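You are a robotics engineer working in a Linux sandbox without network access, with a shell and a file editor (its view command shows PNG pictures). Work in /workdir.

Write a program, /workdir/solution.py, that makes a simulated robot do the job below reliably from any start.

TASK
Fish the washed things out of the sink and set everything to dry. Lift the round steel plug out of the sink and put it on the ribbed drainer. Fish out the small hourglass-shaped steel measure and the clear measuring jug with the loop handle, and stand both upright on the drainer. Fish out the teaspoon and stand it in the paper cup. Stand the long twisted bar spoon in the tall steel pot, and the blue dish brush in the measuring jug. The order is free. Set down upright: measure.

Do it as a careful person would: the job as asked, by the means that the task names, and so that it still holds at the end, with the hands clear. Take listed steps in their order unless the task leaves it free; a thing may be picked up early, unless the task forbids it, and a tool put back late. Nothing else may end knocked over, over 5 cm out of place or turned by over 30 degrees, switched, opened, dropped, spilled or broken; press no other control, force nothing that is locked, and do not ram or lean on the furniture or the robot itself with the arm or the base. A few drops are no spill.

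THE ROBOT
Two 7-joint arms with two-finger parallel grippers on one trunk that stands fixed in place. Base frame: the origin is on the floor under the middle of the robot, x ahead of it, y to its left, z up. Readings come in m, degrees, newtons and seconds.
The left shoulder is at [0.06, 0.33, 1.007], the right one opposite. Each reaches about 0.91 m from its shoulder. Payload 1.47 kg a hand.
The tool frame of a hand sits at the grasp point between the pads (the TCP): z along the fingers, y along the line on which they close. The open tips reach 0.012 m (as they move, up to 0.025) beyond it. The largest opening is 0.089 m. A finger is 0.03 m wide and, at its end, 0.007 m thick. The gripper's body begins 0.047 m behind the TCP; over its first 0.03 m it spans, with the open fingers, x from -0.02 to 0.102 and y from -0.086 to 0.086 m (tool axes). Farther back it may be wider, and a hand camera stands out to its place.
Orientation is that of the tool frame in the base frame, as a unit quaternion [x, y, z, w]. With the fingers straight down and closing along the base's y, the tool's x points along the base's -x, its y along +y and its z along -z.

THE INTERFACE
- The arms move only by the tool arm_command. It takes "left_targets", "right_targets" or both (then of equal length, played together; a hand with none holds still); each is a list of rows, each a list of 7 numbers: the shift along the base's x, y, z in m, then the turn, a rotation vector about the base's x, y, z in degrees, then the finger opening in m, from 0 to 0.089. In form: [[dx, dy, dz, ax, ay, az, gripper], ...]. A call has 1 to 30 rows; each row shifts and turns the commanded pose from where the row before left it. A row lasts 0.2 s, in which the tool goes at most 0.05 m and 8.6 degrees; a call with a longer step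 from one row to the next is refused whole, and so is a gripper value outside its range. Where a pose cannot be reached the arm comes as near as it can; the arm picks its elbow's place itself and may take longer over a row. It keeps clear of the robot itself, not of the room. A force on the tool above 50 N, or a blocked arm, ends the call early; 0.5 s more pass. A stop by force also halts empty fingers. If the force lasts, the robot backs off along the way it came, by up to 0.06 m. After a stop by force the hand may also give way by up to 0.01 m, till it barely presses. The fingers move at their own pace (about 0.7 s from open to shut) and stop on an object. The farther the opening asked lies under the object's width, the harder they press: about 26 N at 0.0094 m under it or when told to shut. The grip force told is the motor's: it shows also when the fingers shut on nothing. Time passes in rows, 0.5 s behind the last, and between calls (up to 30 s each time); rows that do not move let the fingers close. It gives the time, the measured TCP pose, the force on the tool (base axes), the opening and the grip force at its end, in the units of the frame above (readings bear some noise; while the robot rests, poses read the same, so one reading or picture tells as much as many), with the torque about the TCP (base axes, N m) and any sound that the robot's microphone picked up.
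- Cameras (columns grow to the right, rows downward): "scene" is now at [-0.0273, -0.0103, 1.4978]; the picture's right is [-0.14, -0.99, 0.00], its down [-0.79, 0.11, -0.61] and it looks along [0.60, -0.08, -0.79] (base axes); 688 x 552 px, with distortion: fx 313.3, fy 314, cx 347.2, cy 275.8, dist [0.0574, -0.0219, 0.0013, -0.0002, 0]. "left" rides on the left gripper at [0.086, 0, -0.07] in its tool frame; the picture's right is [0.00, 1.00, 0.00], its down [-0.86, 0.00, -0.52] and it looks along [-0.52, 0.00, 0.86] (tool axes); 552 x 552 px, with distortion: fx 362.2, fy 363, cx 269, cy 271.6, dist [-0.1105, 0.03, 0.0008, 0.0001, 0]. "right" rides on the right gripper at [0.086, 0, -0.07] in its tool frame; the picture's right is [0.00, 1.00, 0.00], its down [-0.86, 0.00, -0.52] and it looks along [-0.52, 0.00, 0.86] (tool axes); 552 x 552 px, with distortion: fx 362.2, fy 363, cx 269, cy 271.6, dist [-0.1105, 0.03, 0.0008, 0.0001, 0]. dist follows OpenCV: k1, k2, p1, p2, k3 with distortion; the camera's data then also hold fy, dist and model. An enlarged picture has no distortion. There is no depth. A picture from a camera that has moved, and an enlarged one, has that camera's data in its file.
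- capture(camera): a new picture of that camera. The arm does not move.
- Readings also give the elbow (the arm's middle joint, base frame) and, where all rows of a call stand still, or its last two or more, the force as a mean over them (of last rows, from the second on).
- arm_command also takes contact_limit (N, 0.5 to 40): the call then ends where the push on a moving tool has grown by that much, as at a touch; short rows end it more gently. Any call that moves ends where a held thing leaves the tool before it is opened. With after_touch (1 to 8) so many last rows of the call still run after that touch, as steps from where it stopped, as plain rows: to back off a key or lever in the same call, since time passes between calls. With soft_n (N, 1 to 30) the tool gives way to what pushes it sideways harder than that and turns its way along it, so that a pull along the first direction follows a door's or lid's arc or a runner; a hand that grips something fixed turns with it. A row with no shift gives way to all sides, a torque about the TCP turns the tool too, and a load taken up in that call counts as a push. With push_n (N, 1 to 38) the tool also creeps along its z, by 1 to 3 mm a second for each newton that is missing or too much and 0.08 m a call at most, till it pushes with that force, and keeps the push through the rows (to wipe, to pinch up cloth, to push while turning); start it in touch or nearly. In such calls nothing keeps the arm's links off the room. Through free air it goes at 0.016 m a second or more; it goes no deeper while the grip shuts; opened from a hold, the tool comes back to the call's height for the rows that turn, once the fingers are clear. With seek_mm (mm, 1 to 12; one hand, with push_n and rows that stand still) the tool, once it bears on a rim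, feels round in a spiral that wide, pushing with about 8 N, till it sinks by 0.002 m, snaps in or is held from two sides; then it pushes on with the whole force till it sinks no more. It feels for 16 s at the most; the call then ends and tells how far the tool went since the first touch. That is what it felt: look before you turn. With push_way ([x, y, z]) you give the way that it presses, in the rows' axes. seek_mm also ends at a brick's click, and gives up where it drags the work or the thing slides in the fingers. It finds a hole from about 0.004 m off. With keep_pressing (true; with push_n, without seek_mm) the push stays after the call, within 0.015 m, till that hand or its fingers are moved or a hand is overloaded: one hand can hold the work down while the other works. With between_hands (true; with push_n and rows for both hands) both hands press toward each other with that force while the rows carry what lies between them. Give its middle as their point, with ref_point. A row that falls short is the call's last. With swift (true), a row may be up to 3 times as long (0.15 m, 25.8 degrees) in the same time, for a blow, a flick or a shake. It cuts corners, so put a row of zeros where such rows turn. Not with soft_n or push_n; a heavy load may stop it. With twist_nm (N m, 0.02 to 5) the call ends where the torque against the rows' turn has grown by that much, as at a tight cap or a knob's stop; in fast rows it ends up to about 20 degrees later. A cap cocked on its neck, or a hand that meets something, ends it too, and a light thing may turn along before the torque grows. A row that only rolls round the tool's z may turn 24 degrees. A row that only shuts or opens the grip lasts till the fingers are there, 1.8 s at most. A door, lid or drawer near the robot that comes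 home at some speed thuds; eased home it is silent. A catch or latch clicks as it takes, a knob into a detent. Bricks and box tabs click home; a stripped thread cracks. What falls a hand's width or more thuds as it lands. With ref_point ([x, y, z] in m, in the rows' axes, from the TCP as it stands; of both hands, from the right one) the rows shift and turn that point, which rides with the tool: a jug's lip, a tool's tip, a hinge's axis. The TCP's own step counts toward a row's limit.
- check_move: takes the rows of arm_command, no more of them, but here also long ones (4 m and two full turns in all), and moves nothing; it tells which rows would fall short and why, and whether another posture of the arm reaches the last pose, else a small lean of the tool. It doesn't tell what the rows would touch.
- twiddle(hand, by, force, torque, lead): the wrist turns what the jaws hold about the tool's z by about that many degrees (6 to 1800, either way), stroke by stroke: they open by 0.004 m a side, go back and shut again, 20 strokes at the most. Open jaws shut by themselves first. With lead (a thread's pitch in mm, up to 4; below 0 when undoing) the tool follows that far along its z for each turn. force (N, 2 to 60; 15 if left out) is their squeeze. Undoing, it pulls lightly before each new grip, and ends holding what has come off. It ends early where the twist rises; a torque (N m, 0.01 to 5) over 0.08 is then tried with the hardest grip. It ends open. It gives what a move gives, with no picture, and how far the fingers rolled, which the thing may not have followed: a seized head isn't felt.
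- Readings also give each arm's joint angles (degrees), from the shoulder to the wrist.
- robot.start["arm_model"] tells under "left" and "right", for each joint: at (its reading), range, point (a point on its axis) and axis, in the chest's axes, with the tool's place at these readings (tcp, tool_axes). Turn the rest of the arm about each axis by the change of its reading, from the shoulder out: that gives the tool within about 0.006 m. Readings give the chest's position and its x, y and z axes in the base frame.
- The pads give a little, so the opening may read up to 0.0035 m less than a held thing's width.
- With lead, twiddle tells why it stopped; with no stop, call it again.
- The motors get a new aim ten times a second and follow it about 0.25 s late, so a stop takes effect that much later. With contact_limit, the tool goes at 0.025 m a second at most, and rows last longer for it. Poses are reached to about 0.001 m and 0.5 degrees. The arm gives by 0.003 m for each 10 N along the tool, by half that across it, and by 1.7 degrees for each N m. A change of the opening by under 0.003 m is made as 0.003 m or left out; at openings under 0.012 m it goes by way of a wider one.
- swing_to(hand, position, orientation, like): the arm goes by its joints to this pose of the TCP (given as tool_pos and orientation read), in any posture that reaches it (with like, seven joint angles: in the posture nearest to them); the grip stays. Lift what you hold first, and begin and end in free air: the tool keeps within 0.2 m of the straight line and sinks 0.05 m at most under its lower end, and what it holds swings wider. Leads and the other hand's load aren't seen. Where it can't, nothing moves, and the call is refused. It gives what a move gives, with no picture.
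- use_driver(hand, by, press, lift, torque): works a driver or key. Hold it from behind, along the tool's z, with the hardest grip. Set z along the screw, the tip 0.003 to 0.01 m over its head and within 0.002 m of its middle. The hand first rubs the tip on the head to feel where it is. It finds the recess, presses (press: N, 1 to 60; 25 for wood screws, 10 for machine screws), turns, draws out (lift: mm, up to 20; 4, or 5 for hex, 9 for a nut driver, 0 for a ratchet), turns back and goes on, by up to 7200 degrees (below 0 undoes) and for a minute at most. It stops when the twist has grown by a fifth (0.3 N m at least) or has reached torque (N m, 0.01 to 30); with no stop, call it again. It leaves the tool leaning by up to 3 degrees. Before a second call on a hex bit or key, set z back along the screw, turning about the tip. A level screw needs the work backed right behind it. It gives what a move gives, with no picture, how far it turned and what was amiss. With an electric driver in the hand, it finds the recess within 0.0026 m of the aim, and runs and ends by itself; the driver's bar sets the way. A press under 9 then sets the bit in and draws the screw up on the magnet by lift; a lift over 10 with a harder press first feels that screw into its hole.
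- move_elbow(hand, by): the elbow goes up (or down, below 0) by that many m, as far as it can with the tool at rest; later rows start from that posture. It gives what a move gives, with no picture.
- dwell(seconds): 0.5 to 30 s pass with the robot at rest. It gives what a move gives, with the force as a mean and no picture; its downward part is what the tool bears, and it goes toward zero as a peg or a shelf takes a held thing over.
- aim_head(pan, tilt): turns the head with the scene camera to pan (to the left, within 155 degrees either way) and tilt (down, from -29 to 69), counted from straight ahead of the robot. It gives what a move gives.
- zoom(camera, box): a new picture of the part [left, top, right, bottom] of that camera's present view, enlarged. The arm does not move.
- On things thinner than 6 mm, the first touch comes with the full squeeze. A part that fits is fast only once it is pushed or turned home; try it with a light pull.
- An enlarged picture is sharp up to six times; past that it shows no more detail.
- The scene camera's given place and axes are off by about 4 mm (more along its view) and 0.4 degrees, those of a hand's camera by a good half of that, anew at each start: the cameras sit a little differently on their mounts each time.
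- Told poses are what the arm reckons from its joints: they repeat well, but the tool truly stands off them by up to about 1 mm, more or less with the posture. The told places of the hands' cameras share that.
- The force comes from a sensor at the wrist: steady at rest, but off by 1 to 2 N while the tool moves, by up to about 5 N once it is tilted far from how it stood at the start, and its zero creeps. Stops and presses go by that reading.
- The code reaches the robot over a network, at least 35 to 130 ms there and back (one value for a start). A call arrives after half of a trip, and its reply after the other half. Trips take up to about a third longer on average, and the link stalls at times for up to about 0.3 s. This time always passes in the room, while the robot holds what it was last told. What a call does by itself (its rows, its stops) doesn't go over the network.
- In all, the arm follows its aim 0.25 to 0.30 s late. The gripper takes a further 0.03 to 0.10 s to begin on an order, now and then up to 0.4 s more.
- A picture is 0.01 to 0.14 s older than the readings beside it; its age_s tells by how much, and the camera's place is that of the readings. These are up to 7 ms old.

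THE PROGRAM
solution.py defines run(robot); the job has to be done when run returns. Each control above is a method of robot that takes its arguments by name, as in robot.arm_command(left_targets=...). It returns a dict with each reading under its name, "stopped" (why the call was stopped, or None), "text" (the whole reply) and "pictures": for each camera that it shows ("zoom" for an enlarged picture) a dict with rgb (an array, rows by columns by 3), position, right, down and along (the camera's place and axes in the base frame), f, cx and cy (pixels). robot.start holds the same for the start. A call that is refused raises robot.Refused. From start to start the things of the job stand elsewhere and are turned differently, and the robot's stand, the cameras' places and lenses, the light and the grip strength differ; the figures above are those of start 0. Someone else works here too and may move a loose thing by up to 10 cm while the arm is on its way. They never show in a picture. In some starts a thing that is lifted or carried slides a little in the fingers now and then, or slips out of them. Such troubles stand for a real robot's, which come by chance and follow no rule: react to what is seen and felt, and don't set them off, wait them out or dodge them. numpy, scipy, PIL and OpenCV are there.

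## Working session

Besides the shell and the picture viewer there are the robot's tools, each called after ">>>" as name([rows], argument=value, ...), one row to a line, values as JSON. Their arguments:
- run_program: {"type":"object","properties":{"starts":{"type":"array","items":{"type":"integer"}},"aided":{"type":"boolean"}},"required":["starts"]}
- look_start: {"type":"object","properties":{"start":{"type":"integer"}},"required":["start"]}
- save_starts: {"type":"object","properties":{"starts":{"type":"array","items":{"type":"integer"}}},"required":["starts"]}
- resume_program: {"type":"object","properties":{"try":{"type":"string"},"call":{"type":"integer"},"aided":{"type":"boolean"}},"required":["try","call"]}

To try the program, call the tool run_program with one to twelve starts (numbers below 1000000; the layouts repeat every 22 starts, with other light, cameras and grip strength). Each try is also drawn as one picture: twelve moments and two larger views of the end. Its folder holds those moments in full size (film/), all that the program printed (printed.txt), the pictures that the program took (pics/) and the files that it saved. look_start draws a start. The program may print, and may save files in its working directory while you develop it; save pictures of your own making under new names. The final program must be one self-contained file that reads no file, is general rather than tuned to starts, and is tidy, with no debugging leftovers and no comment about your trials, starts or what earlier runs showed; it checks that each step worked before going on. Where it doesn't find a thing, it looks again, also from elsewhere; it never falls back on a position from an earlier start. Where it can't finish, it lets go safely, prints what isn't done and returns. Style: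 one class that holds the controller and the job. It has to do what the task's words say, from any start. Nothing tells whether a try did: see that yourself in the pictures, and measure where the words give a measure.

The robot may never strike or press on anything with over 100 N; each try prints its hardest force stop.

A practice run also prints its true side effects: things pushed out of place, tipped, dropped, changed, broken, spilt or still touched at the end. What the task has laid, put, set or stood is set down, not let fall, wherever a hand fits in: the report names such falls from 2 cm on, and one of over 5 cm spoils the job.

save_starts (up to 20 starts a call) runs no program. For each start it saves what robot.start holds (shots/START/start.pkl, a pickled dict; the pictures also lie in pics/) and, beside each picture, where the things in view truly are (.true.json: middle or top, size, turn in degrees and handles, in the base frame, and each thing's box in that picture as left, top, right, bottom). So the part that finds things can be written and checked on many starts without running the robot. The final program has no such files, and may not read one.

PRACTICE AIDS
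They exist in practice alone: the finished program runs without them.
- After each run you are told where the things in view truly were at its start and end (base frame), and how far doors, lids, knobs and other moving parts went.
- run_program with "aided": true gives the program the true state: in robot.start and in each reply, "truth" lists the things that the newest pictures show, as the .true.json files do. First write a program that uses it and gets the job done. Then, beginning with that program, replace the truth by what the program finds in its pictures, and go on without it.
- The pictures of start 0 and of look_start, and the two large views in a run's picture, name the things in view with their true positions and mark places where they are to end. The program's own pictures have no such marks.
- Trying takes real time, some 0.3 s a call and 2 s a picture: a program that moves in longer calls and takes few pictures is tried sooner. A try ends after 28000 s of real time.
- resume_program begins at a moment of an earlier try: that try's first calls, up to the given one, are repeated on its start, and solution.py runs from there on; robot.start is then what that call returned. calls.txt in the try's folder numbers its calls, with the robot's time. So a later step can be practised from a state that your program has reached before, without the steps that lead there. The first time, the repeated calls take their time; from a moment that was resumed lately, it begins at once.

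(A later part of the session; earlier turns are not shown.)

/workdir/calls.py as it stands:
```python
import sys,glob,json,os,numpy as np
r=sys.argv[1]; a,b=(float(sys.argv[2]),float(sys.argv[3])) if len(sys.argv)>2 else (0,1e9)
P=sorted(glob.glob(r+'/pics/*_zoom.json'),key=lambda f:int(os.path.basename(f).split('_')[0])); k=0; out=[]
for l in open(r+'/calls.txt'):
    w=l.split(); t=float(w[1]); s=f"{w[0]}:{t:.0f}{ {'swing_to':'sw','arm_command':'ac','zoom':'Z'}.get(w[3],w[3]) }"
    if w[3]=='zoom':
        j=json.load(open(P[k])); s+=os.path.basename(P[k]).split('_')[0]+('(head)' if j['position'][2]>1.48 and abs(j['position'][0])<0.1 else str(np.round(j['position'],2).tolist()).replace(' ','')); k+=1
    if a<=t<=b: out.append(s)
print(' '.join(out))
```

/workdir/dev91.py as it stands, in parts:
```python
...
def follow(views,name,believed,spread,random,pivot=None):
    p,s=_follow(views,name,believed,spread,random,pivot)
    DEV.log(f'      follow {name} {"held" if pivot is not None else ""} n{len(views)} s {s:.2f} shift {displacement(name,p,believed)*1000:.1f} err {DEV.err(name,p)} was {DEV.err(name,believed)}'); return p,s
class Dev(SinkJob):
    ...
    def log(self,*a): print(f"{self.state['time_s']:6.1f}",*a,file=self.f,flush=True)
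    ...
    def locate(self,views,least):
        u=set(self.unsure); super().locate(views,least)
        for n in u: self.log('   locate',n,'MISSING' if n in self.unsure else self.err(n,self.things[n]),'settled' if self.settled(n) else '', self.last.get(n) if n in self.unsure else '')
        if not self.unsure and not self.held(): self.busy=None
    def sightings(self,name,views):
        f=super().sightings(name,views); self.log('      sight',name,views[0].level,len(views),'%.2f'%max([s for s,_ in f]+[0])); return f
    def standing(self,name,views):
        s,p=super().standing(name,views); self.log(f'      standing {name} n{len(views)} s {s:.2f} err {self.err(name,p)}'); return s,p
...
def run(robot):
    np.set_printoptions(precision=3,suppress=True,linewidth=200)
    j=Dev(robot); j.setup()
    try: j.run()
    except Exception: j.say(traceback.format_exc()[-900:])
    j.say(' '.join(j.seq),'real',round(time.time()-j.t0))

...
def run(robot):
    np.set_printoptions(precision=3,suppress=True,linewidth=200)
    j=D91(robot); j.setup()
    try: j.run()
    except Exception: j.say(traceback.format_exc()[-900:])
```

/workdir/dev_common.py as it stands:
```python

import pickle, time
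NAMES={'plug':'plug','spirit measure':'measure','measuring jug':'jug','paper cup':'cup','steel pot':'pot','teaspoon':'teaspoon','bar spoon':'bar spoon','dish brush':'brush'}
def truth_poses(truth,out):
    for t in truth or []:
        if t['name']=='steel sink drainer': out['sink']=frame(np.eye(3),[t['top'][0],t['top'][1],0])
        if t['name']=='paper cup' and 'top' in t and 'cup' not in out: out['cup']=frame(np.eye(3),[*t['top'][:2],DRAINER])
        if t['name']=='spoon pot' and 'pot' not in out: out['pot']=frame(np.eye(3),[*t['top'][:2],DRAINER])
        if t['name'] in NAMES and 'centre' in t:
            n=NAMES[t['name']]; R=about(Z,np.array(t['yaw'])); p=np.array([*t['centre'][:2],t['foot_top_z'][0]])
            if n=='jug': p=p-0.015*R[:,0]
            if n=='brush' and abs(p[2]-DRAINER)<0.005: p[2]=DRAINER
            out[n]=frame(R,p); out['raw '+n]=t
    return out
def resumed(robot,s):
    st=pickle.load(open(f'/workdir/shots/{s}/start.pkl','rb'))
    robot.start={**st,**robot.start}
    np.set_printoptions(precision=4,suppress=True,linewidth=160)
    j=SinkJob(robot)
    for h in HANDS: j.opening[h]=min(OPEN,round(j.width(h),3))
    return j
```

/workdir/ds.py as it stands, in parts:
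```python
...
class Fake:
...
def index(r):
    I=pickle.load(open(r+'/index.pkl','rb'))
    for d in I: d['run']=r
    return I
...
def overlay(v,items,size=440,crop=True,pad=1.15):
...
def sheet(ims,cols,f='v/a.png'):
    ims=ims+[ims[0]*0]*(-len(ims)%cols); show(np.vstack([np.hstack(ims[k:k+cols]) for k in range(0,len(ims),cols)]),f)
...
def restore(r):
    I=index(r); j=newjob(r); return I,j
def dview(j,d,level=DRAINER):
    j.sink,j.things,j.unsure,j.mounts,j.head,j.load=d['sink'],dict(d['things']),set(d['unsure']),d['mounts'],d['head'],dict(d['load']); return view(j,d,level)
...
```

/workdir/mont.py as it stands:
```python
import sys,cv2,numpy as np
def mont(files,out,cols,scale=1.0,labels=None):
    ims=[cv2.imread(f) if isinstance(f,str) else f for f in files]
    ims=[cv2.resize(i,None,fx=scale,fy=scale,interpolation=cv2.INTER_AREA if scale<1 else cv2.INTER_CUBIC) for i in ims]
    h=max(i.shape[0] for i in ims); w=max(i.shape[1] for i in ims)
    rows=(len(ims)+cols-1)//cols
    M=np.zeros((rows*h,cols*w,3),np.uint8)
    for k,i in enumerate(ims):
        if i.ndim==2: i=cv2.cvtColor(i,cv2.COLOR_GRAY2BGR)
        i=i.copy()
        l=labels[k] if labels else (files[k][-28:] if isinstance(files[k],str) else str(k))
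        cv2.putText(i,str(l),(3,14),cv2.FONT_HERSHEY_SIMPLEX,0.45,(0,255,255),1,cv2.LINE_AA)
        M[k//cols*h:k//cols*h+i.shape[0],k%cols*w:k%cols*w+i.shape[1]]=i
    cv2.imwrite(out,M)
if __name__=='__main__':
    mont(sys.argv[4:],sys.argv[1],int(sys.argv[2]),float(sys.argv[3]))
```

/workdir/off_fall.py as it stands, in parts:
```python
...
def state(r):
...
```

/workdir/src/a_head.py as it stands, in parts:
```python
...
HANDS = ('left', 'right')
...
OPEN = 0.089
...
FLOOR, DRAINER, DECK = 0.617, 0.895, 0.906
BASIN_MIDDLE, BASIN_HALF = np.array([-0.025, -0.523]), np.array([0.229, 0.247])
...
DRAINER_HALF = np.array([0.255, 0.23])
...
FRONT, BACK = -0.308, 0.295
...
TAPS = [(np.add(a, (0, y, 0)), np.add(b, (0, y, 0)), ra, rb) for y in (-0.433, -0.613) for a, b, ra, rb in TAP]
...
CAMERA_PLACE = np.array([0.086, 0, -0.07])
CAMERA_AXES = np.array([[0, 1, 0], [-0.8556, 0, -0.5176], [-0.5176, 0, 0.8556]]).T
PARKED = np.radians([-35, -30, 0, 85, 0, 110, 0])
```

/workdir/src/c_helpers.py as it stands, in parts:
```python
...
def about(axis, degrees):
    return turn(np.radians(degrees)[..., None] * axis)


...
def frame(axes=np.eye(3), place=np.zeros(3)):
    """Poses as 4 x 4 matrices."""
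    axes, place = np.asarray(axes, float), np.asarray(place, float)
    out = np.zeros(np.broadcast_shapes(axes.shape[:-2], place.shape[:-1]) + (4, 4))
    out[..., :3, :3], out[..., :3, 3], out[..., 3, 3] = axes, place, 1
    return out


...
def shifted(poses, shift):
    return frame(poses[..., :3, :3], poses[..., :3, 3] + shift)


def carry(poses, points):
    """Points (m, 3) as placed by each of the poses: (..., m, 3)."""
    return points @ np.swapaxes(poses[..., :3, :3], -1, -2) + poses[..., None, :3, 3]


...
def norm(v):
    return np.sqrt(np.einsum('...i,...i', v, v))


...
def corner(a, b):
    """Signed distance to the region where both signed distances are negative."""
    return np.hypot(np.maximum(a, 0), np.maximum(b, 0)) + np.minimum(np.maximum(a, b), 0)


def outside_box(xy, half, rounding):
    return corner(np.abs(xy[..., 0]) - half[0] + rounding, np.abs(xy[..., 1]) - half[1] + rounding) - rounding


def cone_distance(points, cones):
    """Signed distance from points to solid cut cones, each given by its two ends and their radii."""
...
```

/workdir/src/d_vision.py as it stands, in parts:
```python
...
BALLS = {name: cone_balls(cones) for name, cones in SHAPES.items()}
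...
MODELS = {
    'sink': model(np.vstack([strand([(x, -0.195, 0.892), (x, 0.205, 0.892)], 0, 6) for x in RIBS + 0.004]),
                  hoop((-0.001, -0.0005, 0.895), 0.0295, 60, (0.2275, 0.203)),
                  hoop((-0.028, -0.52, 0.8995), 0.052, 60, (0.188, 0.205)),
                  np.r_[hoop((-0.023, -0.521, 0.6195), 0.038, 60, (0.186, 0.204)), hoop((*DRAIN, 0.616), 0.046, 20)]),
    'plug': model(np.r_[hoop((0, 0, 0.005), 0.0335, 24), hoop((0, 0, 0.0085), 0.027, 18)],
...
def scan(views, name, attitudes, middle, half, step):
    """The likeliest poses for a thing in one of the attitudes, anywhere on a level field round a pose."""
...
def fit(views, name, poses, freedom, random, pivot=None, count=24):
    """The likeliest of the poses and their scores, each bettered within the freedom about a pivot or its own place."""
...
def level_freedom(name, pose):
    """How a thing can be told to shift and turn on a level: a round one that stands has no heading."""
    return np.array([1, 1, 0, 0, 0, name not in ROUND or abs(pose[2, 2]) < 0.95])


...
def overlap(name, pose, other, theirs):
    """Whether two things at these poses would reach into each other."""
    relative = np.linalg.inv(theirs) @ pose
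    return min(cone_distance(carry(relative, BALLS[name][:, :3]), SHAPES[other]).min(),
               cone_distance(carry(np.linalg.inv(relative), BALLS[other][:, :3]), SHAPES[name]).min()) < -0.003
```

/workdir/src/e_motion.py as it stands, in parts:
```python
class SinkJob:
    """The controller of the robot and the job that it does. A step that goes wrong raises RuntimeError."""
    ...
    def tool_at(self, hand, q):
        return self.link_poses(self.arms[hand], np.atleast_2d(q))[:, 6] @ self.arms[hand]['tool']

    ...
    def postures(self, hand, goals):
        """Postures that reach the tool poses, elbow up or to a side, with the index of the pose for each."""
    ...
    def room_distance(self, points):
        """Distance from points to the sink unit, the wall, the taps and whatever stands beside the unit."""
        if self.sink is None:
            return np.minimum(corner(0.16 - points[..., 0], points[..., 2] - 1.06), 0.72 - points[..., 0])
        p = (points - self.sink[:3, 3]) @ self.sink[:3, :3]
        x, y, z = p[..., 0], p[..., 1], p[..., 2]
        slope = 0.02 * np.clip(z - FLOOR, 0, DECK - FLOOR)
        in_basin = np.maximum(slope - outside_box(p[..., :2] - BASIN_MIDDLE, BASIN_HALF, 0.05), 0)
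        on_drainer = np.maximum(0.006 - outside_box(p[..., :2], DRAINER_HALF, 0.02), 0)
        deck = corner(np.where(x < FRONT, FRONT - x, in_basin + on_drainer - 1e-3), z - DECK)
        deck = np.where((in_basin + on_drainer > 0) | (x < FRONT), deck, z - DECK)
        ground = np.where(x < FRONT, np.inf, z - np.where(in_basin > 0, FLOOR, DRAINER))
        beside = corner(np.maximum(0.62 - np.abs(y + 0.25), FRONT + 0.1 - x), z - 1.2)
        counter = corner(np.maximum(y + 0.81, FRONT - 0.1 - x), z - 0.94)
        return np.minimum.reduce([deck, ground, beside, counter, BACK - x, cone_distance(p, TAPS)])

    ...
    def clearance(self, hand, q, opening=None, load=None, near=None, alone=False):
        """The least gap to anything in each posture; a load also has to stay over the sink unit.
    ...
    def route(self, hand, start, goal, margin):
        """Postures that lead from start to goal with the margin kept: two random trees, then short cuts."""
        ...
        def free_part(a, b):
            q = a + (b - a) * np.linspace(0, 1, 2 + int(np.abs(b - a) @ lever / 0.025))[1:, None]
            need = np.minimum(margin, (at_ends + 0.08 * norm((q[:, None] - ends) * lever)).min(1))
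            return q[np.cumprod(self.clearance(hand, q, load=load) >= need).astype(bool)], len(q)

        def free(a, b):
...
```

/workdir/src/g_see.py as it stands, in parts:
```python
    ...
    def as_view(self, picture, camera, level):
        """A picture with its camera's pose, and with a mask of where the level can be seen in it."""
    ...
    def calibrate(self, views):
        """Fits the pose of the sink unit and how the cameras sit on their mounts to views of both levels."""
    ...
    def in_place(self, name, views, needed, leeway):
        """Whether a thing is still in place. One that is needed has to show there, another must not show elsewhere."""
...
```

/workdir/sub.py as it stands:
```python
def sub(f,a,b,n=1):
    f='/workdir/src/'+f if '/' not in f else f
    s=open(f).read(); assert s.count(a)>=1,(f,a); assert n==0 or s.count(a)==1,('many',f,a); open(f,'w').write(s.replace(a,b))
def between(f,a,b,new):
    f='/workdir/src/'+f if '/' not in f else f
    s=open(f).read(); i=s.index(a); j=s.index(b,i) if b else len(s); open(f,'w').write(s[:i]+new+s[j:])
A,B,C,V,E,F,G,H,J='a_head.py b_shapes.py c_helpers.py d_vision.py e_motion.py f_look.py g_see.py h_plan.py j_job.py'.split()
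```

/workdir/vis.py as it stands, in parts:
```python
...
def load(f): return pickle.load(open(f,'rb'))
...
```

```bash
cd /workdir && grep -v "pic \|sight " runs/024_start91/log.txt | tail -42 | cut -c1-420; python calls.py runs/024_start91 26 80
```

```text
  17.5    leg right from [21.5, 33.7, 1.3, 65.0, -1.8, 72.9, -33.6] goal [10.0, 23.6, -1.3, 80.4, -3.3, 68.3, 66.4] got [10.6, 23.9, -2.1, 80.0, -2.7, 68.7, 66.0] True  [0.3, -0.2, 0.4] [0.04, 0.05, 0.01] 0.089
  17.5     swing right 3.7s to [ 0.679 -0.245  1.012]
  19.2    leg right from [10.6, 23.9, -2.1, 80.0, -2.7, 68.7, 66.0] goal [-24.7, -33.0, 11.8, 85.2, -9.0, 107.9, 21.1] got [4.0, -4.4, -5.6, 82.2, -6.6, 88.6, 44.0] False  [0.7, 0.0, 0.0] [0.0, 0.09, -0.01] 0.089
  21.4    leg right from [4.0, -4.4, -5.6, 82.2, -6.6, 88.6, 44.0] goal [-24.7, -33.0, 11.8, 85.2, -9.0, 107.9, 21.1] got [-24.6, -33.0, 11.7, 85.4, -8.9, 107.6, 21.2] True  [0.5, -0.8, -0.1] [0.11, 0.05, 0.02] 0.089
  23.3    leg right from [-24.6, -33.0, 11.7, 85.4, -8.9, 107.6, 21.2] goal [-35.0, -30.0, 0.0, 85.0, 0.0, 110.0, 0.0] got [-34.7, -30.0, 0.0, 85.0, -0.1, 110.0, 0.2] True  [0.2, -0.5, 0.0] [0.07, 0.03, 0.02] 0.089
  23.3     swing right 5.8s to [ 0.284 -0.486  1.328]
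  25.8    leg left from [-34.5, -29.9, -0.2, 84.9, -0.2, 110.1, 0.2] goal [-23.7, -6.6, 0.8, 87.5, 21.1, 71.2, -1.4] got [-24.6, -6.8, 1.5, 87.6, 21.5, 71.3, -1.6] True  [-0.6, -1.0, 0.0] [0.11, -0.07, 0.1] 0.089
  25.8     swing left 2.5s to [0.572 0.465 1.266]
  28.3    leg left from [-24.6, -6.8, 1.5, 87.6, 21.5, 71.3, -1.6] goal [15.2, -10.7, -0.7, 92.3, -17.0, 67.8, -6.8] got [14.8, -10.8, -0.5, 92.4, -16.7, 67.5, -6.9] True  [-0.2, -0.6, -0.2] [0.07, -0.05, 0.07] 0.089
  28.3     swing left 2.5s to [0.573 0.258 1.267]
  28.3    locate jug [-1 -1  0] tilt 0/0  
  28.3    locate bar spoon [2 1 0] tilt 0/0  
  28.3    locate teaspoon [1 1 0] tilt 0/0  
  28.3    locate measure [1 1 0] tilt 0/0  
  28.3    locate plug [0 1 1] tilt 0/0  
  28.3    locate pot [1 0 0] tilt 0/0 settled 
  28.3    locate brush [3 0 0] tilt 0/0  
  28.3    locate cup [1 0 0] tilt 0/0 settled 
  28.3 == plan jug end right 4.2 1s real 67
  43.1    leg left from [14.8, -10.8, -0.5, 92.4, -16.7, 67.5, -6.9] goal [-35.0, -30.0, 0.0, 85.0, 0.0, 110.0, 0.0] got [-34.5, -29.9, -0.1, 85.0, -0.3, 109.9, 0.1] True  [0.0, -0.2, -0.2] [0.01, -0.01, 0.02] 0.089
  43.1     swing left 14.8s to [0.284 0.486 1.328]
  47.1    leg right from [-34.7, -30.0, 0.0, 85.0, -0.1, 110.0, 0.2] goal [-1.7, 39.6, 30.2, 81.5, 27.8, 70.6, -54.9] got [-15.3, 4.6, 11.7, 83.4, 14.3, 90.3, -27.6] False  [0.1, 0.4, 0.3] [-0.07, 0.01, 0.0] 0.04
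  49.3    leg right from [-15.3, 4.6, 11.7, 83.4, 14.3, 90.3, -27.6] goal [-1.7, 39.6, 30.2, 81.5, 27.8, 70.6, -54.9] got [-1.8, 39.6, 30.2, 81.4, 27.6, 70.8, -54.6] True  [-0.4, 1.0, 0.5] [-0.17, -0.05, 0.0] 0.04
  51.1    leg right from [-1.8, 39.6, 30.2, 81.4, 27.6, 70.8, -54.6] goal [6.5, 49.9, 2.1, 68.9, -24.8, 55.6, -89.4] got [5.9, 49.7, 2.8, 69.1, -25.5, 55.4, -89.3] True  [-0.2, -0.4, 0.2] [0.06, -0.02, 0.02] 0.04
  51.1     swing right 6.6s to [ 0.765 -0.297  0.833]
  51.1       follow jug  n2 s 0.93 shift 1.2 err [-2 -1  0] tilt 0/0 was [-1 -1  0] tilt 0/0
  53.8       follow jug  n2 s 0.85 shift 1.1 err [-1 -1  0] tilt 0/0 was [-2 -1  0] tilt 0/0
  56.3    reached [0.4 0.2 0.1] tool tilt 20
  57.6    width jug 0.0064 27.3
  59.4 == put jug
  62.6    leg right from [4.1, 56.6, 2.4, 62.8, -25.2, 54.8, -90.3] goal [27.9, 47.3, 2.9, 53.8, -18.6, 69.5, -107.0] got [27.5, 47.7, 3.8, 53.0, -19.1, 70.1, -107.1] True time_s: 62.6 | left_tool_pos: [0.2834, 0.4869, 1.3276] | left_orientation: [0.946, 0.297, 0.123, -0.041] | left_ft_force: [0.1, -0.1, -0.2] | left_moment: [0.02, 0.01, 0.02] | left_grip_width: 0.089 | left_grasp_force: 0.1 | left_joint angles: [-34
  64.2    leg right from [27.5, 47.7, 3.8, 53.0, -19.1, 70.1, -107.1] goal [53.6, 25.4, -13.2, 53.8, -30.5, 100.3, -121.0] got [52.2, 25.5, -10.9, 53.3, -31.5, 100.8, -120.8] True time_s: 64.2 | left_tool_pos: [0.2841, 0.486, 1.3276] | left_orientation: [0.946, 0.297, 0.123, -0.041] | left_ft_force: [0.2, -0.1, -0.1] | left_moment: [0.02, 0.02, 0.03] | left_grip_width: 0.089 | left_grasp_force: 0.1 | left_joint angle
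  65.3    leg right from [52.2, 25.5, -10.9, 53.3, -31.5, 100.8, -120.8] goal [52.2, 42.3, 1.6, 42.1, -16.3, 82.4, -121.0] got [52.0, 42.3, 2.1, 41.9, -16.7, 82.5, -121.0] True time_s: 65.3 | left_tool_pos: [0.2838, 0.4859, 1.3279] | left_orientation: [0.946, 0.297, 0.123, -0.041] | left_ft_force: [0.2, -0.2, -0.1] | left_moment: [0.02, 0.01, 0.03] | left_grip_width: 0.089 | left_grasp_force: 0.1 | left_joint angles:
  65.3     swing right 5.9s to [0.531 0.191 1.086]
  65.3    width jug 0.0064 27.2
  65.3       follow jug held n2 s 0.58 shift 4.4 err [1 1 3] tilt 0/0 was [-3  2  2] tilt 0/0
  73.2     stop arm_command stopped in row 9 (right hand): the force on the tool changed by as much as was asked; the commanded pose now lies on the row's line, as far along as the tool got None [[0.2, -0.2, -0.1], [0.3, 0.0, 0.7]]
  73.2    short [ 0.5 -0.  -0.1] w 0.0064
  76.3       follow jug  n2 s 0.71 shift 10.9 err [2 0 1] tilt 0/0 was [0 1 1] tilt 0/0
  79.5    leg right from [52.8, 35.1, 3.5, 53.2, -17.9, 79.2, -117.7] goal [-35.0, -30.0, 0.0, 85.0, 0.0, 110.0, 0.0] got [12.4, 2.8, -2.0, 68.9, -8.6, 94.7, -59.1] False  [0.2, -0.8, -0.2] [0.11, 0.02, 0.04] 0.0221
  82.2    leg right from [12.4, 2.8, -2.0, 68.9, -8.6, 94.7, -59.1] goal [-35.0, -30.0, 0.0, 85.0, 0.0, 110.0, 0.0] got [-34.7, -29.9, -0.1, 84.9, -0.2, 109.9, 0.1] True  [-0.1, -0.4, -0.2] [0.06, -0.01, 0.02] 0.0221
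  82.2     swing right 5.9s to [ 0.284 -0.486  1.329]
18:28sw 19:28Z023[0.6,0.21,1.36] 20:43sw 21:44ac 22:47sw 23:49sw 24:51sw 25:51Z032[0.73,-0.2,0.87] 26:51Z033(head) 27:54ac 28:54Z035[0.74,-0.21,0.82] 29:54Z036(head) 30:56ac 31:58ac 32:59ac 33:63sw 34:64sw 35:65sw 36:65Z045[0.43,0.2,1.12] 37:66Z046(head) 38:67ac 39:70ac 40:71ac 41:73ac 42:74ac 43:76ac 44:76Z055[0.4,0.2,1.13] 45:76Z056(head) 46:80sw
```

```bash
cd /workdir && cat > /tmp/t.py <<'EOF'
exec(open('/workdir/ds.py').read())
I,j=restore('/workdir/runs/024_start91')
d=[d for d in I if d['tag'].startswith('put')][0]; v=dview(j,d)
a=np.radians([4.1, 56.6, 2.4, 62.8, -25.2, 54.8, -90.3]); b=np.radians([52.0, 42.3, 2.1, 41.9, -16.7, 82.5, -121.0])
q=np.linspace(a,b,16); L=j.load['right']
print(j.clearance('right',q,load=L))
P=j.tool_at('right',q)@L[1]; print(P[:,:3,3])
pot=j.things.pop('pot'); print(j.clearance('right',q,load=L)); print(pot[:3,3])
for n in ('034','042','045','056'):
    c=json.load(open(f'runs/023_start91/pics/{n}_zoom.json')); T=frame(np.transpose([c['right'],c['down'],c['along']]),c['position'])@np.linalg.inv(frame(CAMERA_AXES,CAMERA_PLACE)); print(n,T[:3,3],T[:3,2],T[:3,1])
print(j.tool_at('right',b)[0])
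EOF
python /tmp/t.py; r=runs/023_start91/pics; python mont.py v/a.png 3 1 $r/042_zoom.png $r/043_zoom.png $r/045_zoom.png runs/024_start91/pics/045_zoom.png runs/024_start91/pics/046_zoom.png $r/035_zoom.png
```

```text
[-0.004 -0.001  0.003  0.009  0.02   0.013  0.04   0.03   0.017 -0.066 -0.047 -0.028 -0.009  0.017  0.04   0.058]
[[ 0.832 -0.3    0.668]
 [ 0.832 -0.258  0.687]
 [ 0.83  -0.216  0.707]
 [ 0.824 -0.174  0.726]
 [ 0.815 -0.132  0.746]
 [ 0.803 -0.09   0.765]
 [ 0.788 -0.049  0.785]
 [ 0.77  -0.009  0.804]
 [ 0.749  0.03   0.824]
 [ 0.726  0.067  0.843]
 [ 0.699  0.102  0.862]
 [ 0.67   0.136  0.881]
 [ 0.639  0.167  0.9  ]
 [ 0.606  0.196  0.919]
 [ 0.57   0.222  0.938]
 [ 0.533  0.246  0.956]]
[-0.004 -0.001  0.003  0.009  0.02   0.013  0.04   0.03   0.017 -0.066 -0.047 -0.028 -0.009  0.017  0.04   0.058]
[0.756 0.186 0.895]
034 [ 0.775 -0.31   0.781] [ 0.162 -0.301 -0.94 ] [0.945 0.323 0.06 ]
042 [0.528 0.19  1.083] [ 0.335  0.027 -0.942] [0.084 0.995 0.059]
045 [0.508 0.463 1.165] [ 0.271 -0.57  -0.775] [ 0.603 -0.527  0.599]
056 [0.504 0.187 1.094] [ 0.346  0.034 -0.938] [0.081 0.995 0.066]
[[-0.935  0.083  0.345  0.531]
 [ 0.098  0.995  0.027  0.191]
 [-0.341  0.059 -0.938  1.086]
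 [ 0.     0.     0.     1.   ]]
```

View /workdir/v/a.png

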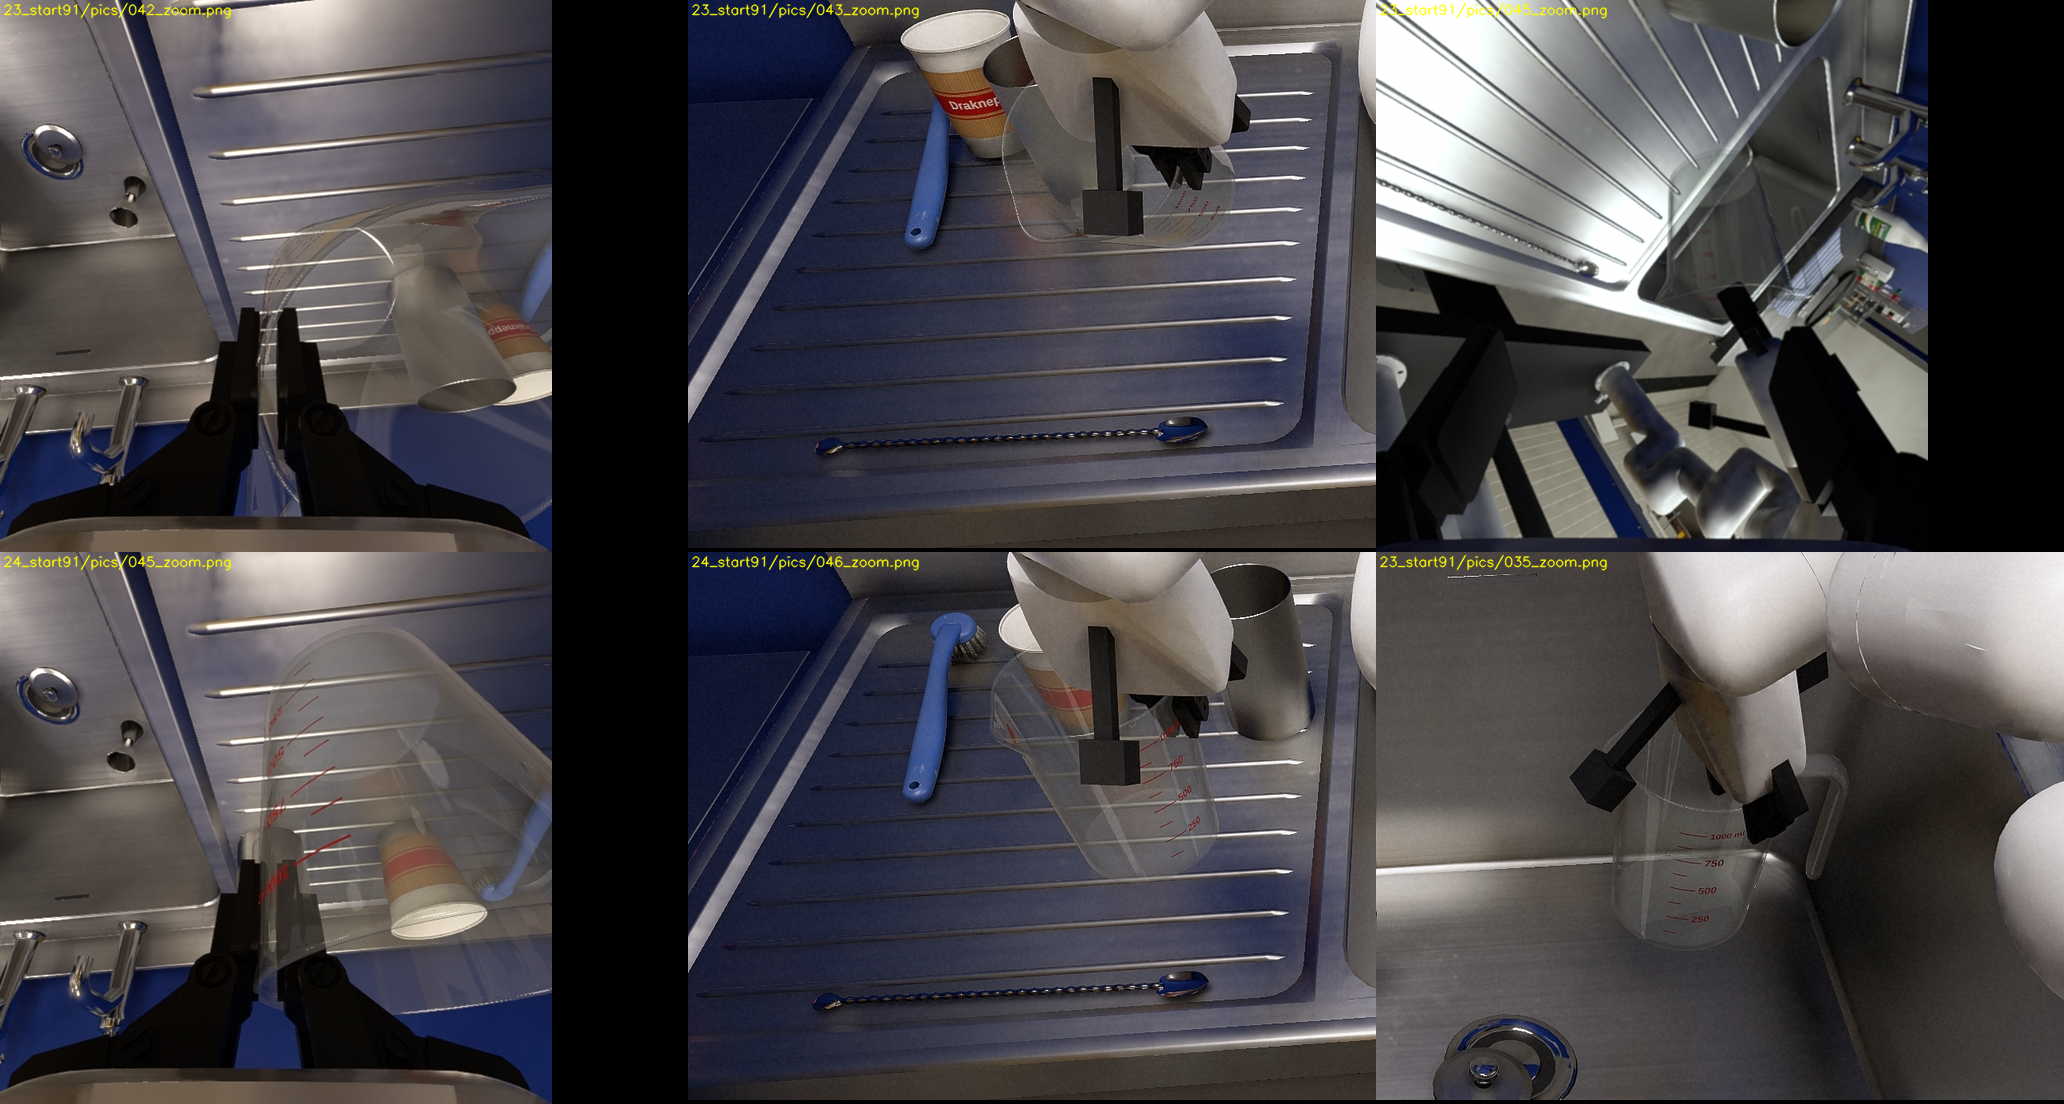

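```bash
cd /workdir && cat > /tmp/t.py <<'EOF'
exec(open('/workdir/ds.py').read())
I,j=restore('/workdir/runs/024_start91')
d=[d for d in I if d['tag'].startswith('put')][0]; v=dview(j,d)
a=np.radians([4.1, 56.6, 2.4, 62.8, -25.2, 54.8, -90.3]); b=np.radians([52.0, 42.3, 2.1, 41.9, -16.7, 82.5, -121.0])
s=j.sink.copy()
for dx in (0,-0.001,-0.002,-0.003):
    j.sink=shifted(s,dx*X-dx*Y); print(dx,j.clearance('right',a[None],load=j.load['right']),len(j.route('right',a,b,0.045)))
import re
for f in sorted(glob.glob('runs/0[12]*/log.txt')):
    if '018_' in f or '022_' in f: continue
    L=open(f).read().split('\n')
    for k,l in enumerate(L):
        if 'setback' in l and ('left the tool' in l or 'no longer' in l):
            try: sink=index(os.path.dirname(f))[-1]['sink'][:3,3]
            except Exception: continue
            m=re.findall(r'array\(\[([^\]]*)\]\)',L[k+1]); T=[np.array([float(x) for x in y.split(',')]) for y in m]
            h=0 if 'left arm' in l else 1
            pv=[x for x in L[:k] if '== put' in x or 'reached' in x][-2:]
            ln=[x for x in L[:k] if 'swing' in x][-1]
            print(f[5:16],l[:7],l[18:33],'inrow' if 'in row' in l else 'swing','rel',(T[h]-sink).round(2),'|',pv[-1][:7],'| from',(np.array([float(x) for x in ln.split('[')[1][:-1].split()])-sink).round(2))
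EOF
python /tmp/t.py
```

```text
0 [-0.004] 3
-0.001 [-0.005] 3
-0.002 [-0.006] 3
-0.003 [-0.007] 3
015_start20  542.2  reach bar spoon inrow rel [-0.22 -0.1   0.96] |  538.9  | from [-0.22 -0.12  1.01]
017_start25   99.5  put measure : t swing rel [ 0.01 -0.56  0.89] |   94.3  | from [ 0.03 -0.41  0.78]
017_start25  179.0  put plug : the  swing rel [ 0.06 -0.55  1.17] |  176.7  | from [-0.03 -0.49  0.74]
017_start25  440.5  reach teaspoon  inrow rel [-0.12 -0.43  0.69] |  437.2  | from [-0.11 -0.45  0.73]
017_start25  529.5  put teaspoon :  inrow rel [ 0.08 -0.03  1.08] |  517.8  | from [ 0.08 -0.04  1.16]
017_start27  319.3  put teaspoon :  swing rel [-0.05 -0.5   0.7 ] |  317.5  | from [-0.01 -0.37  0.73]
017_start40  356.7  reach teaspoon  inrow rel [-0.16 -0.41  0.69] |  353.5  | from [-0.15 -0.4   0.73]
019_start53  308.7  put plug : the  swing rel [-0.17  0.03  0.98] |  307.9  | from [-0.17  0.03  1.02]
019_start53  424.7  reach teaspoon  inrow rel [-0.11 -0.35  0.7 ] |  421.7  | from [-0.05 -0.35  0.71]
020_start60  503.8  put teaspoon :  inrow rel [ 0.1  -0.04  1.09] |  485.1  | from [ 0.1  -0.04  1.16]
020_start63  269.2  reach teaspoon  inrow rel [-0.14 -0.58  0.68] |  266.5  | from [-0.13 -0.57  0.73]
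020_start63  377.9  reach teaspoon  inrow rel [-0.12 -0.47  0.67] |  375.2  | from [-0.11 -0.47  0.73]
020_start67  365.1  put teaspoon :  swing rel [-0.06 -0.41  0.69] |  355.6  | from [ 0.1  -0.48  0.72]
020_start69  233.9  put bar spoon : swing rel [-0.23  0.13  1.05] |  231.4  | from [-0.24  0.07  1.  ]
020_start69  479.6  reach teaspoon  inrow rel [-0.08 -0.48  0.68] |  476.8  | from [-0.09 -0.48  0.73]
020_start69  527.4  reach teaspoon  inrow rel [-0.07 -0.48  0.69] |  524.3  | from [-0.08 -0.48  0.73]
021_start79  262.7  reach teaspoon  inrow rel [-0.19 -0.61  0.7 ] |  259.5  | from [-0.17 -0.57  0.72]
021_start82  342.6  put teaspoon :  swing rel [-0.1  -0.54  0.7 ] |  335.6  | from [-0.13 -0.55  0.73]
021_start82  511.6  put teaspoon :  swing rel [ 0.1  -0.06  1.17] |  503.2  | from [-0.02 -0.4   0.73]
021_start88  338.3  reach teaspoon  inrow rel [-0.07 -0.46  0.7 ] |  334.8  | from [-0.07 -0.51  0.72]
```

```bash
cd /workdir && cat > un.py <<'EOF'
# offline views from an unaided run's pictures
exec(open('/workdir/ds.py').read())
class Un:
    def __init__(s,run):
        s.run=run; n=int(run.split('start')[-1]); f=f'/workdir/shots/{n}/start.pkl'
        if not os.path.exists(f): f=glob.glob(f'/workdir/runs/*_start{n}/start.pkl')[0]
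        s.j=SinkJob(Fake(pickle.load(open(f,'rb')))); s.nums=sorted(int(os.path.basename(f).split('_')[0]) for f in glob.glob(run+'/pics/*_zoom.json'))
    def view(s,n,level,hand=None,width=OPEN):
        j=s.j; c=json.load(open(f'{s.run}/pics/{n:03d}_zoom.json')); c['rgb']=cv2.imread(f'{s.run}/pics/{n:03d}_zoom.png')[...,::-1].copy()
        j.state=dict(j.state)
        for h in HANDS: j.state[h+'_joint angles']=np.degrees(PARKED)
        if c['position'][2]>1.48 and abs(c['position'][0])<0.1: return j.as_view(c,'scene',level)
        T=frame(Rotation.from_matrix(np.transpose([c['right'],c['down'],c['along']])).as_matrix(),c['position'])@np.linalg.inv(frame(CAMERA_AXES,CAMERA_PLACE))
        hand=hand or ('right' if level==FLOOR else 'left')
        q,_=j.postures(hand,T[None])
        if len(q): j.state[hand+'_joint angles']=np.degrees(q[0])
        else: print('no posture',n)
        j.state[hand+'_grip_width']=width
        return j.as_view(c,hand,level)
    def begin(s):
        j=s.j; v=s.view(s.nums[0],DRAINER)
        poses=scan([v],'sink',frame(about(Z,np.arange(-6,7,1.5))),frame(place=(0.6,-0.05,0)),(0.55,0.95),0.006)
        poses,sc=fit([v],'sink',poses,level_freedom('sink',frame()),j.random,count=8); j.head,j.sink=v.told,poses[sc.argmax()]
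        s.first={FLOOR:[s.view(n,FLOOR) for n in s.nums[1:4]],DRAINER:[s.view(n,DRAINER) for n in s.nums[4:7]]}
        j.calibrate(s.first[FLOOR]+s.first[DRAINER]); j.locate(s.first.values(),0.62); return j
EOF
cat > /tmp/t.py <<'EOF'
exec(open('/workdir/un.py').read())
u=Un('runs/023_start91'); j=u.begin()
I,k=restore('/workdir/runs/024_start91'); d=[d for d in I if d['tag'].startswith('put')][0]; dview(k,d)
a=np.radians([4.1, 56.6, 2.4, 62.8, -25.2, 54.8, -90.3]); b=np.radians([52.0, 42.3, 2.1, 41.9, -16.7, 82.5, -121.0])
print(j.things['jug'],k.things['jug'],j.sink[:3,3],k.sink[:3,3],sep='\n')
for n in (31,34):
    vs=[u.view(n,FLOOR,'right',0.04)]; j.in_place('jug',vs,True,0.006)
    L=('jug',np.linalg.inv(k.tool_at('right',a)[0])@shifted(j.things['jug'],0.05*Z)); j.load['right']=L
    print(n,j.things['jug'][:3,[0,3]].T,j.clearance('right',a[None],load=L),len(j.route('right',a,b,0.045))); j.load['right']=None
p=carry(j.things['jug'],BALLS['jug'][:,:3])+0.05*Z; dd=j.room_distance(p); print(np.c_[dd,BALLS['jug']][np.argsort(dd)[:5]])
EOF
python /tmp/t.py
```

```text
[[-0.088  0.996  0.     0.828]
 [-0.996 -0.088  0.    -0.297]
 [ 0.     0.     1.     0.617]
 [ 0.     0.     0.     1.   ]]
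[[-0.089  0.996  0.     0.83 ]
 [-0.996 -0.089  0.    -0.298]
 [ 0.     0.     1.     0.617]
 [ 0.     0.     0.     1.   ]]
[0.682 0.37  0.   ]
[0.683 0.371 0.   ]
31 [[-0.102 -0.995  0.   ]
 [ 0.832 -0.3    0.617]] [-0.003] 3
34 [[-0.102 -0.995  0.   ]
 [ 0.835 -0.301  0.617]] [-0.126] 1
[[-0.123  0.     0.052  0.116  0.003]
 [-0.094  0.     0.054  0.145  0.003]
 [-0.     0.     0.05   0.087  0.003]
 [ 0.001  0.     0.049  0.058  0.003]
 [ 0.002  0.     0.047  0.029  0.003]]
```

```bash
cd /workdir && cat > /tmp/ed.py <<'EOF'
import sys; sys.path.insert(0,'/workdir')
from sub import *
between(E,"        in_basin = np.maximum(slope","        beside = corner(","""        before = FRONT - x
        in_basin = np.maximum(slope - outside_box(p[..., :2] - BASIN_MIDDLE, BASIN_HALF, 0.05), before)
        in_recess = np.maximum(0.006 - outside_box(p[..., :2], DRAINER_HALF, 0.02), in_basin)
        layers = [corner(before, z - FLOOR), corner(in_basin, z - DRAINER), corner(in_recess - 0.001, z - DECK)]
""")
sub(E,"np.minimum.reduce([deck, ground, beside, counter, BACK - x, cone_distance(p, TAPS)])","np.minimum.reduce([*layers, beside, counter, BACK - x, cone_distance(p, TAPS)])")
sub(E,"""            need = np.minimum(margin, (at_ends + 0.08 * norm((q[:, None] - ends) * lever)).min(1))
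            return q[np.cumprod(self.clearance(hand, q, load=load) >= need).astype(bool)], len(q)
""","""            away = norm((q[:, None] - ends) * lever)
            need = (np.where(away < 0.1, at_ends, np.maximum(at_ends, -0.008)) + 0.08 * away).min(1)
            return q[np.cumprod(self.clearance(hand, q, load=load) >= np.minimum(need, margin)).astype(bool)], len(q)
""")
EOF
python /tmp/ed.py; python /tmp/t.py | tail -12; cat > /tmp/t95.py <<'EOF'
exec(open('/workdir/un.py').read())
u=Un('runs/023_start95'); j=u.begin(); print(j.unsure,{n:p[:3,3] for n,p in j.things.items()})
j.tries['teaspoon']=2
j.things['jug']=frame(about(Z,np.array(-6.)),(0.371,0.36,0.895)); j.things['plug']=frame(place=(0.456,0.445,0.895)); del j.things['bar spoon'], j.things['brush']
j.unsure={'teaspoon'}
V=[u.view(n,DRAINER) for n in (320,323,325,339,343,345)]
for k in (3,6):
    f=j.sightings('teaspoon',V[:k]); print(k,'standing',round(f[-1][0],2)); f.sort(key=lambda x:-x[0])
    for s,p in f[:6]: print(round(s,2),p[:3,3],p[:3,0],p[:3,2],[o for o in j.things if o!='teaspoon' and overlap('teaspoon',p,o,j.things[o])])
    P=frame(about(Z,np.array(104.)),(0.606,0.426,0.895)); p,s=follow(V[:k],'teaspoon',P,0.004*np.ones(6),j.random); print('true',s,p[:3,3],p[:3,0],p[:3,2])
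sheet([overlay(v,[(MODELS['teaspoon'][0],p)],330,pad=1.3) for v in V]+[overlay(v,[(MODELS['teaspoon handle'][0],j.standing('teaspoon',V)[1])],330,pad=1.8) for v in V],6)
EOF
python /tmp/t95.py
```

```text
 [ 0.     0.     0.     1.   ]]
[0.682 0.37  0.   ]
[0.683 0.371 0.   ]
31 [[-0.102 -0.995  0.   ]
 [ 0.832 -0.3    0.617]] [-0.003] 3
34 [[-0.102 -0.995  0.   ]
 [ 0.835 -0.301  0.617]] [-0.006] 4
[[-0.003  0.     0.054  0.145  0.003]
 [-0.001  0.     0.052  0.116  0.003]
 [-0.     0.     0.05   0.087  0.003]
 [ 0.001  0.     0.049  0.058  0.003]
 [ 0.002  0.     0.047  0.029  0.003]]
set() {'jug': array([ 0.642, -0.343,  0.617]), 'pot': array([0.408, 0.197, 0.895]), 'cup': array([0.57 , 0.197, 0.895]), 'plug': array([ 0.528, -0.19 ,  0.617]), 'measure': array([0.381, 0.025, 0.617]), 'bar spoon': array([0.308, 0.25 , 0.895]), 'brush': array([0.597, 0.455, 0.895]), 'teaspoon': array([ 0.331, -0.222,  0.617])}
3 standing 0.39
0.53 [0.603 0.428 0.895] [-0.261  0.965  0.   ] [0. 0. 1.] []
0.49 [0.605 0.425 0.913] [-0.228  0.963  0.141] [-0.08   0.126 -0.989] []
0.47 [0.391 0.254 0.895] [-0.166 -0.986  0.   ] [0. 0. 1.] ['pot']
0.45 [0.556 0.581 0.895] [-0.986 -0.164  0.   ] [0. 0. 1.] []
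0.44 [0.607 0.39  0.895] [-0.373  0.928  0.   ] [0. 0. 1.] []
0.44 [0.776 0.181 0.895] [-0.273  0.962  0.   ] [0. 0. 1.] []
true 0.6456965918478683 [0.604 0.427 0.897] [-0.259  0.966  0.014] [-0.14  -0.052  0.989]
6 standing 0.54
0.54 [0.766 0.146 0.91 ] [ 0.246 -0.915 -0.32 ] [ 0.157 -0.289  0.944] []
0.54 [0.552 0.227 0.968] [ 0.096 -0.135 -0.986] [-0.992  0.065 -0.106] ['cup']
0.51 [0.769 0.147 0.907] [ 0.174 -0.957 -0.234] [ 0.121 -0.215  0.969] []
0.51 [0.602 0.427 0.895] [-0.281  0.96   0.   ] [0. 0. 1.] []
0.51 [0.556 0.58  0.895] [-0.987 -0.163  0.   ] [0. 0. 1.] []
0.48 [0.569 0.581 0.895] [ 0.989 -0.145  0.   ] [0. 0. 1.] []
true 0.6379318894099136 [0.604 0.426 0.897] [-0.272  0.962  0.035] [-0.162 -0.081  0.983]
```

View /workdir/v/a.png

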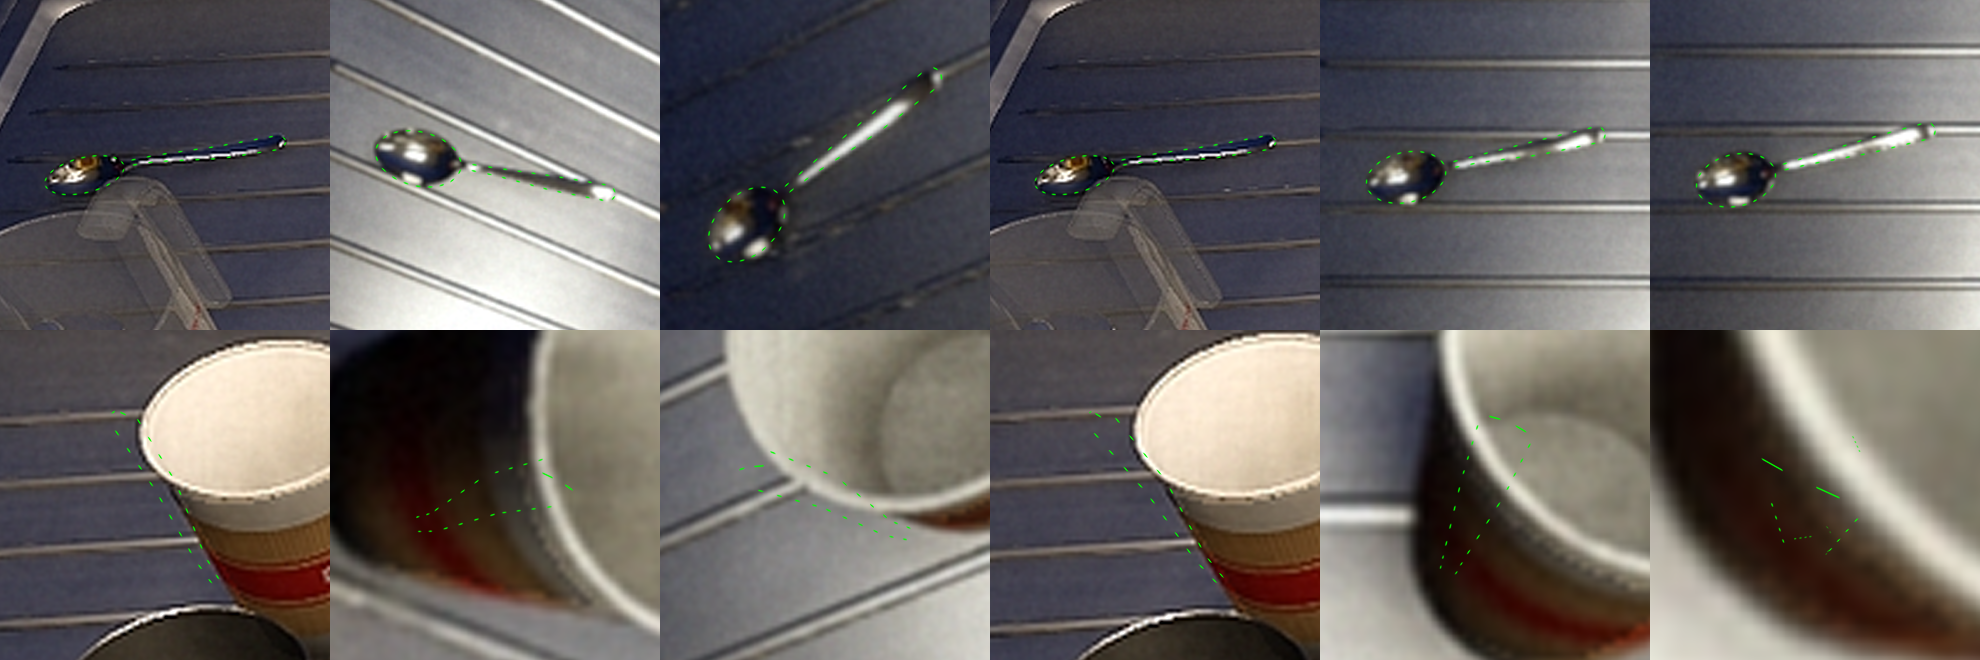

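```bash
cd /workdir && cat > solution.py <<'EOF'
def run(robot):
    s=robot.start
    print({k:s[k] for k in s if k.startswith('right') or k in('time_s','stopped','sound')})
    r=robot.capture(camera='scene'); r2=robot.capture(camera='right')
    for t in (r.get('truth') or [])+(r2.get('truth') or []):
        if 'bar' in str(t.get('name','')): print(t)
EOF
```

```text
(no output)
```

>>> resume_program(try="023_start95", call=99, aided=true)

```text
start 95: the program ran to its end; ended at 163 s after 2 calls; force stops 0; side effects: bar spoon is still touched; picture: runs/026_start95/film.png
truly, at the start (base frame, m): plug middle [0.528, -0.191, 0.63], turned -124.0 degrees; steel sink drainer top [0.531, 0.32, 0.895], turned -90.0 degrees; spirit measure middle [0.381, 0.023, 0.661], turned 73.0 degrees; bar spoon middle [0.31, 0.25, 0.899], turned 90.0 degrees; teaspoon middle [0.331, -0.222, 0.624], turned -128.0 degrees; paper cup top [0.572, 0.196, 0.9], turned -27.0 degrees; measuring jug middle [0.627, -0.349, 0.689], turned -159.0 degrees; dish brush middle [0.599, 0.452, 0.915], turned 100.0 degrees; jug top [0.641, -0.344, 0.621], turned -159.0 degrees; steel pot middle [0.41, 0.197, 0.96], turned 149.0 degrees; paper cup middle [0.572, 0.196, 0.951], turned -27.0 degrees
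truly, at the end (base frame, m): plug middle [0.456, 0.445, 0.908], turned 1.0 degrees; steel sink drainer top [0.531, 0.32, 0.895], turned -90.0 degrees; spirit measure middle [0.381, 0.023, 0.661], turned 73.0 degrees; bar spoon middle [0.339, 0.301, 1.155], turned 55.0 degrees; teaspoon middle [0.585, -0.016, 0.624], turned -140.0 degrees; paper cup top [0.572, 0.196, 0.9], turned -27.0 degrees; measuring jug middle [0.627, -0.349, 0.689], turned -159.0 degrees; dish brush middle [0.599, 0.452, 0.915], turned 100.0 degrees; jug top [0.641, -0.344, 0.621], turned -159.0 degrees; steel pot middle [0.41, 0.197, 0.96], turned 149.0 degrees; paper cup middle [0.572, 0.196, 0.951], turned -27.0 degrees
truly, parts that move: steel sink cold tap head turns from 0 (shut) to 85 (open) degrees: 0 at the start, 0 to 0 on the way, 0 at the end
{'stopped': None, 'time_s': 162.7, 'right_tool_pos': [0.3112, 0.2334, 1.1851], 'right_orientation': [0.864, 0.275, 0.09, -0.411], 'right_ft_force': [1.1, -1.1, 0.0], 'right_moment': [0.06, 0.1, 0.11], 'right_grip_width': 0.004, 'right_grasp_force': 25.8, 'right_joint angles': [55.4, -0.4, 3.4, 101.0, 41.1, 43.9, 2.3], 'right_elbow': [0.0859, -0.2871, 1.3]}
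{'name': 'bar spoon', 'centre': [0.339, 0.301, 1.155], 'size': [0.29, 0.024, 0.007], 'yaw': 55.0, 'tilt': 44, 'foot_top_z': [1.122, 1.188], 'handles': [[0.314, 0.266, 1.161]]}
{'name': 'bar spoon', 'centre': [0.339, 0.301, 1.155], 'size': [0.29, 0.024, 0.007], 'yaw': 55.0, 'tilt': 44, 'foot_top_z': [1.122, 1.188], 'handles': [[0.314, 0.266, 1.161]]}
```

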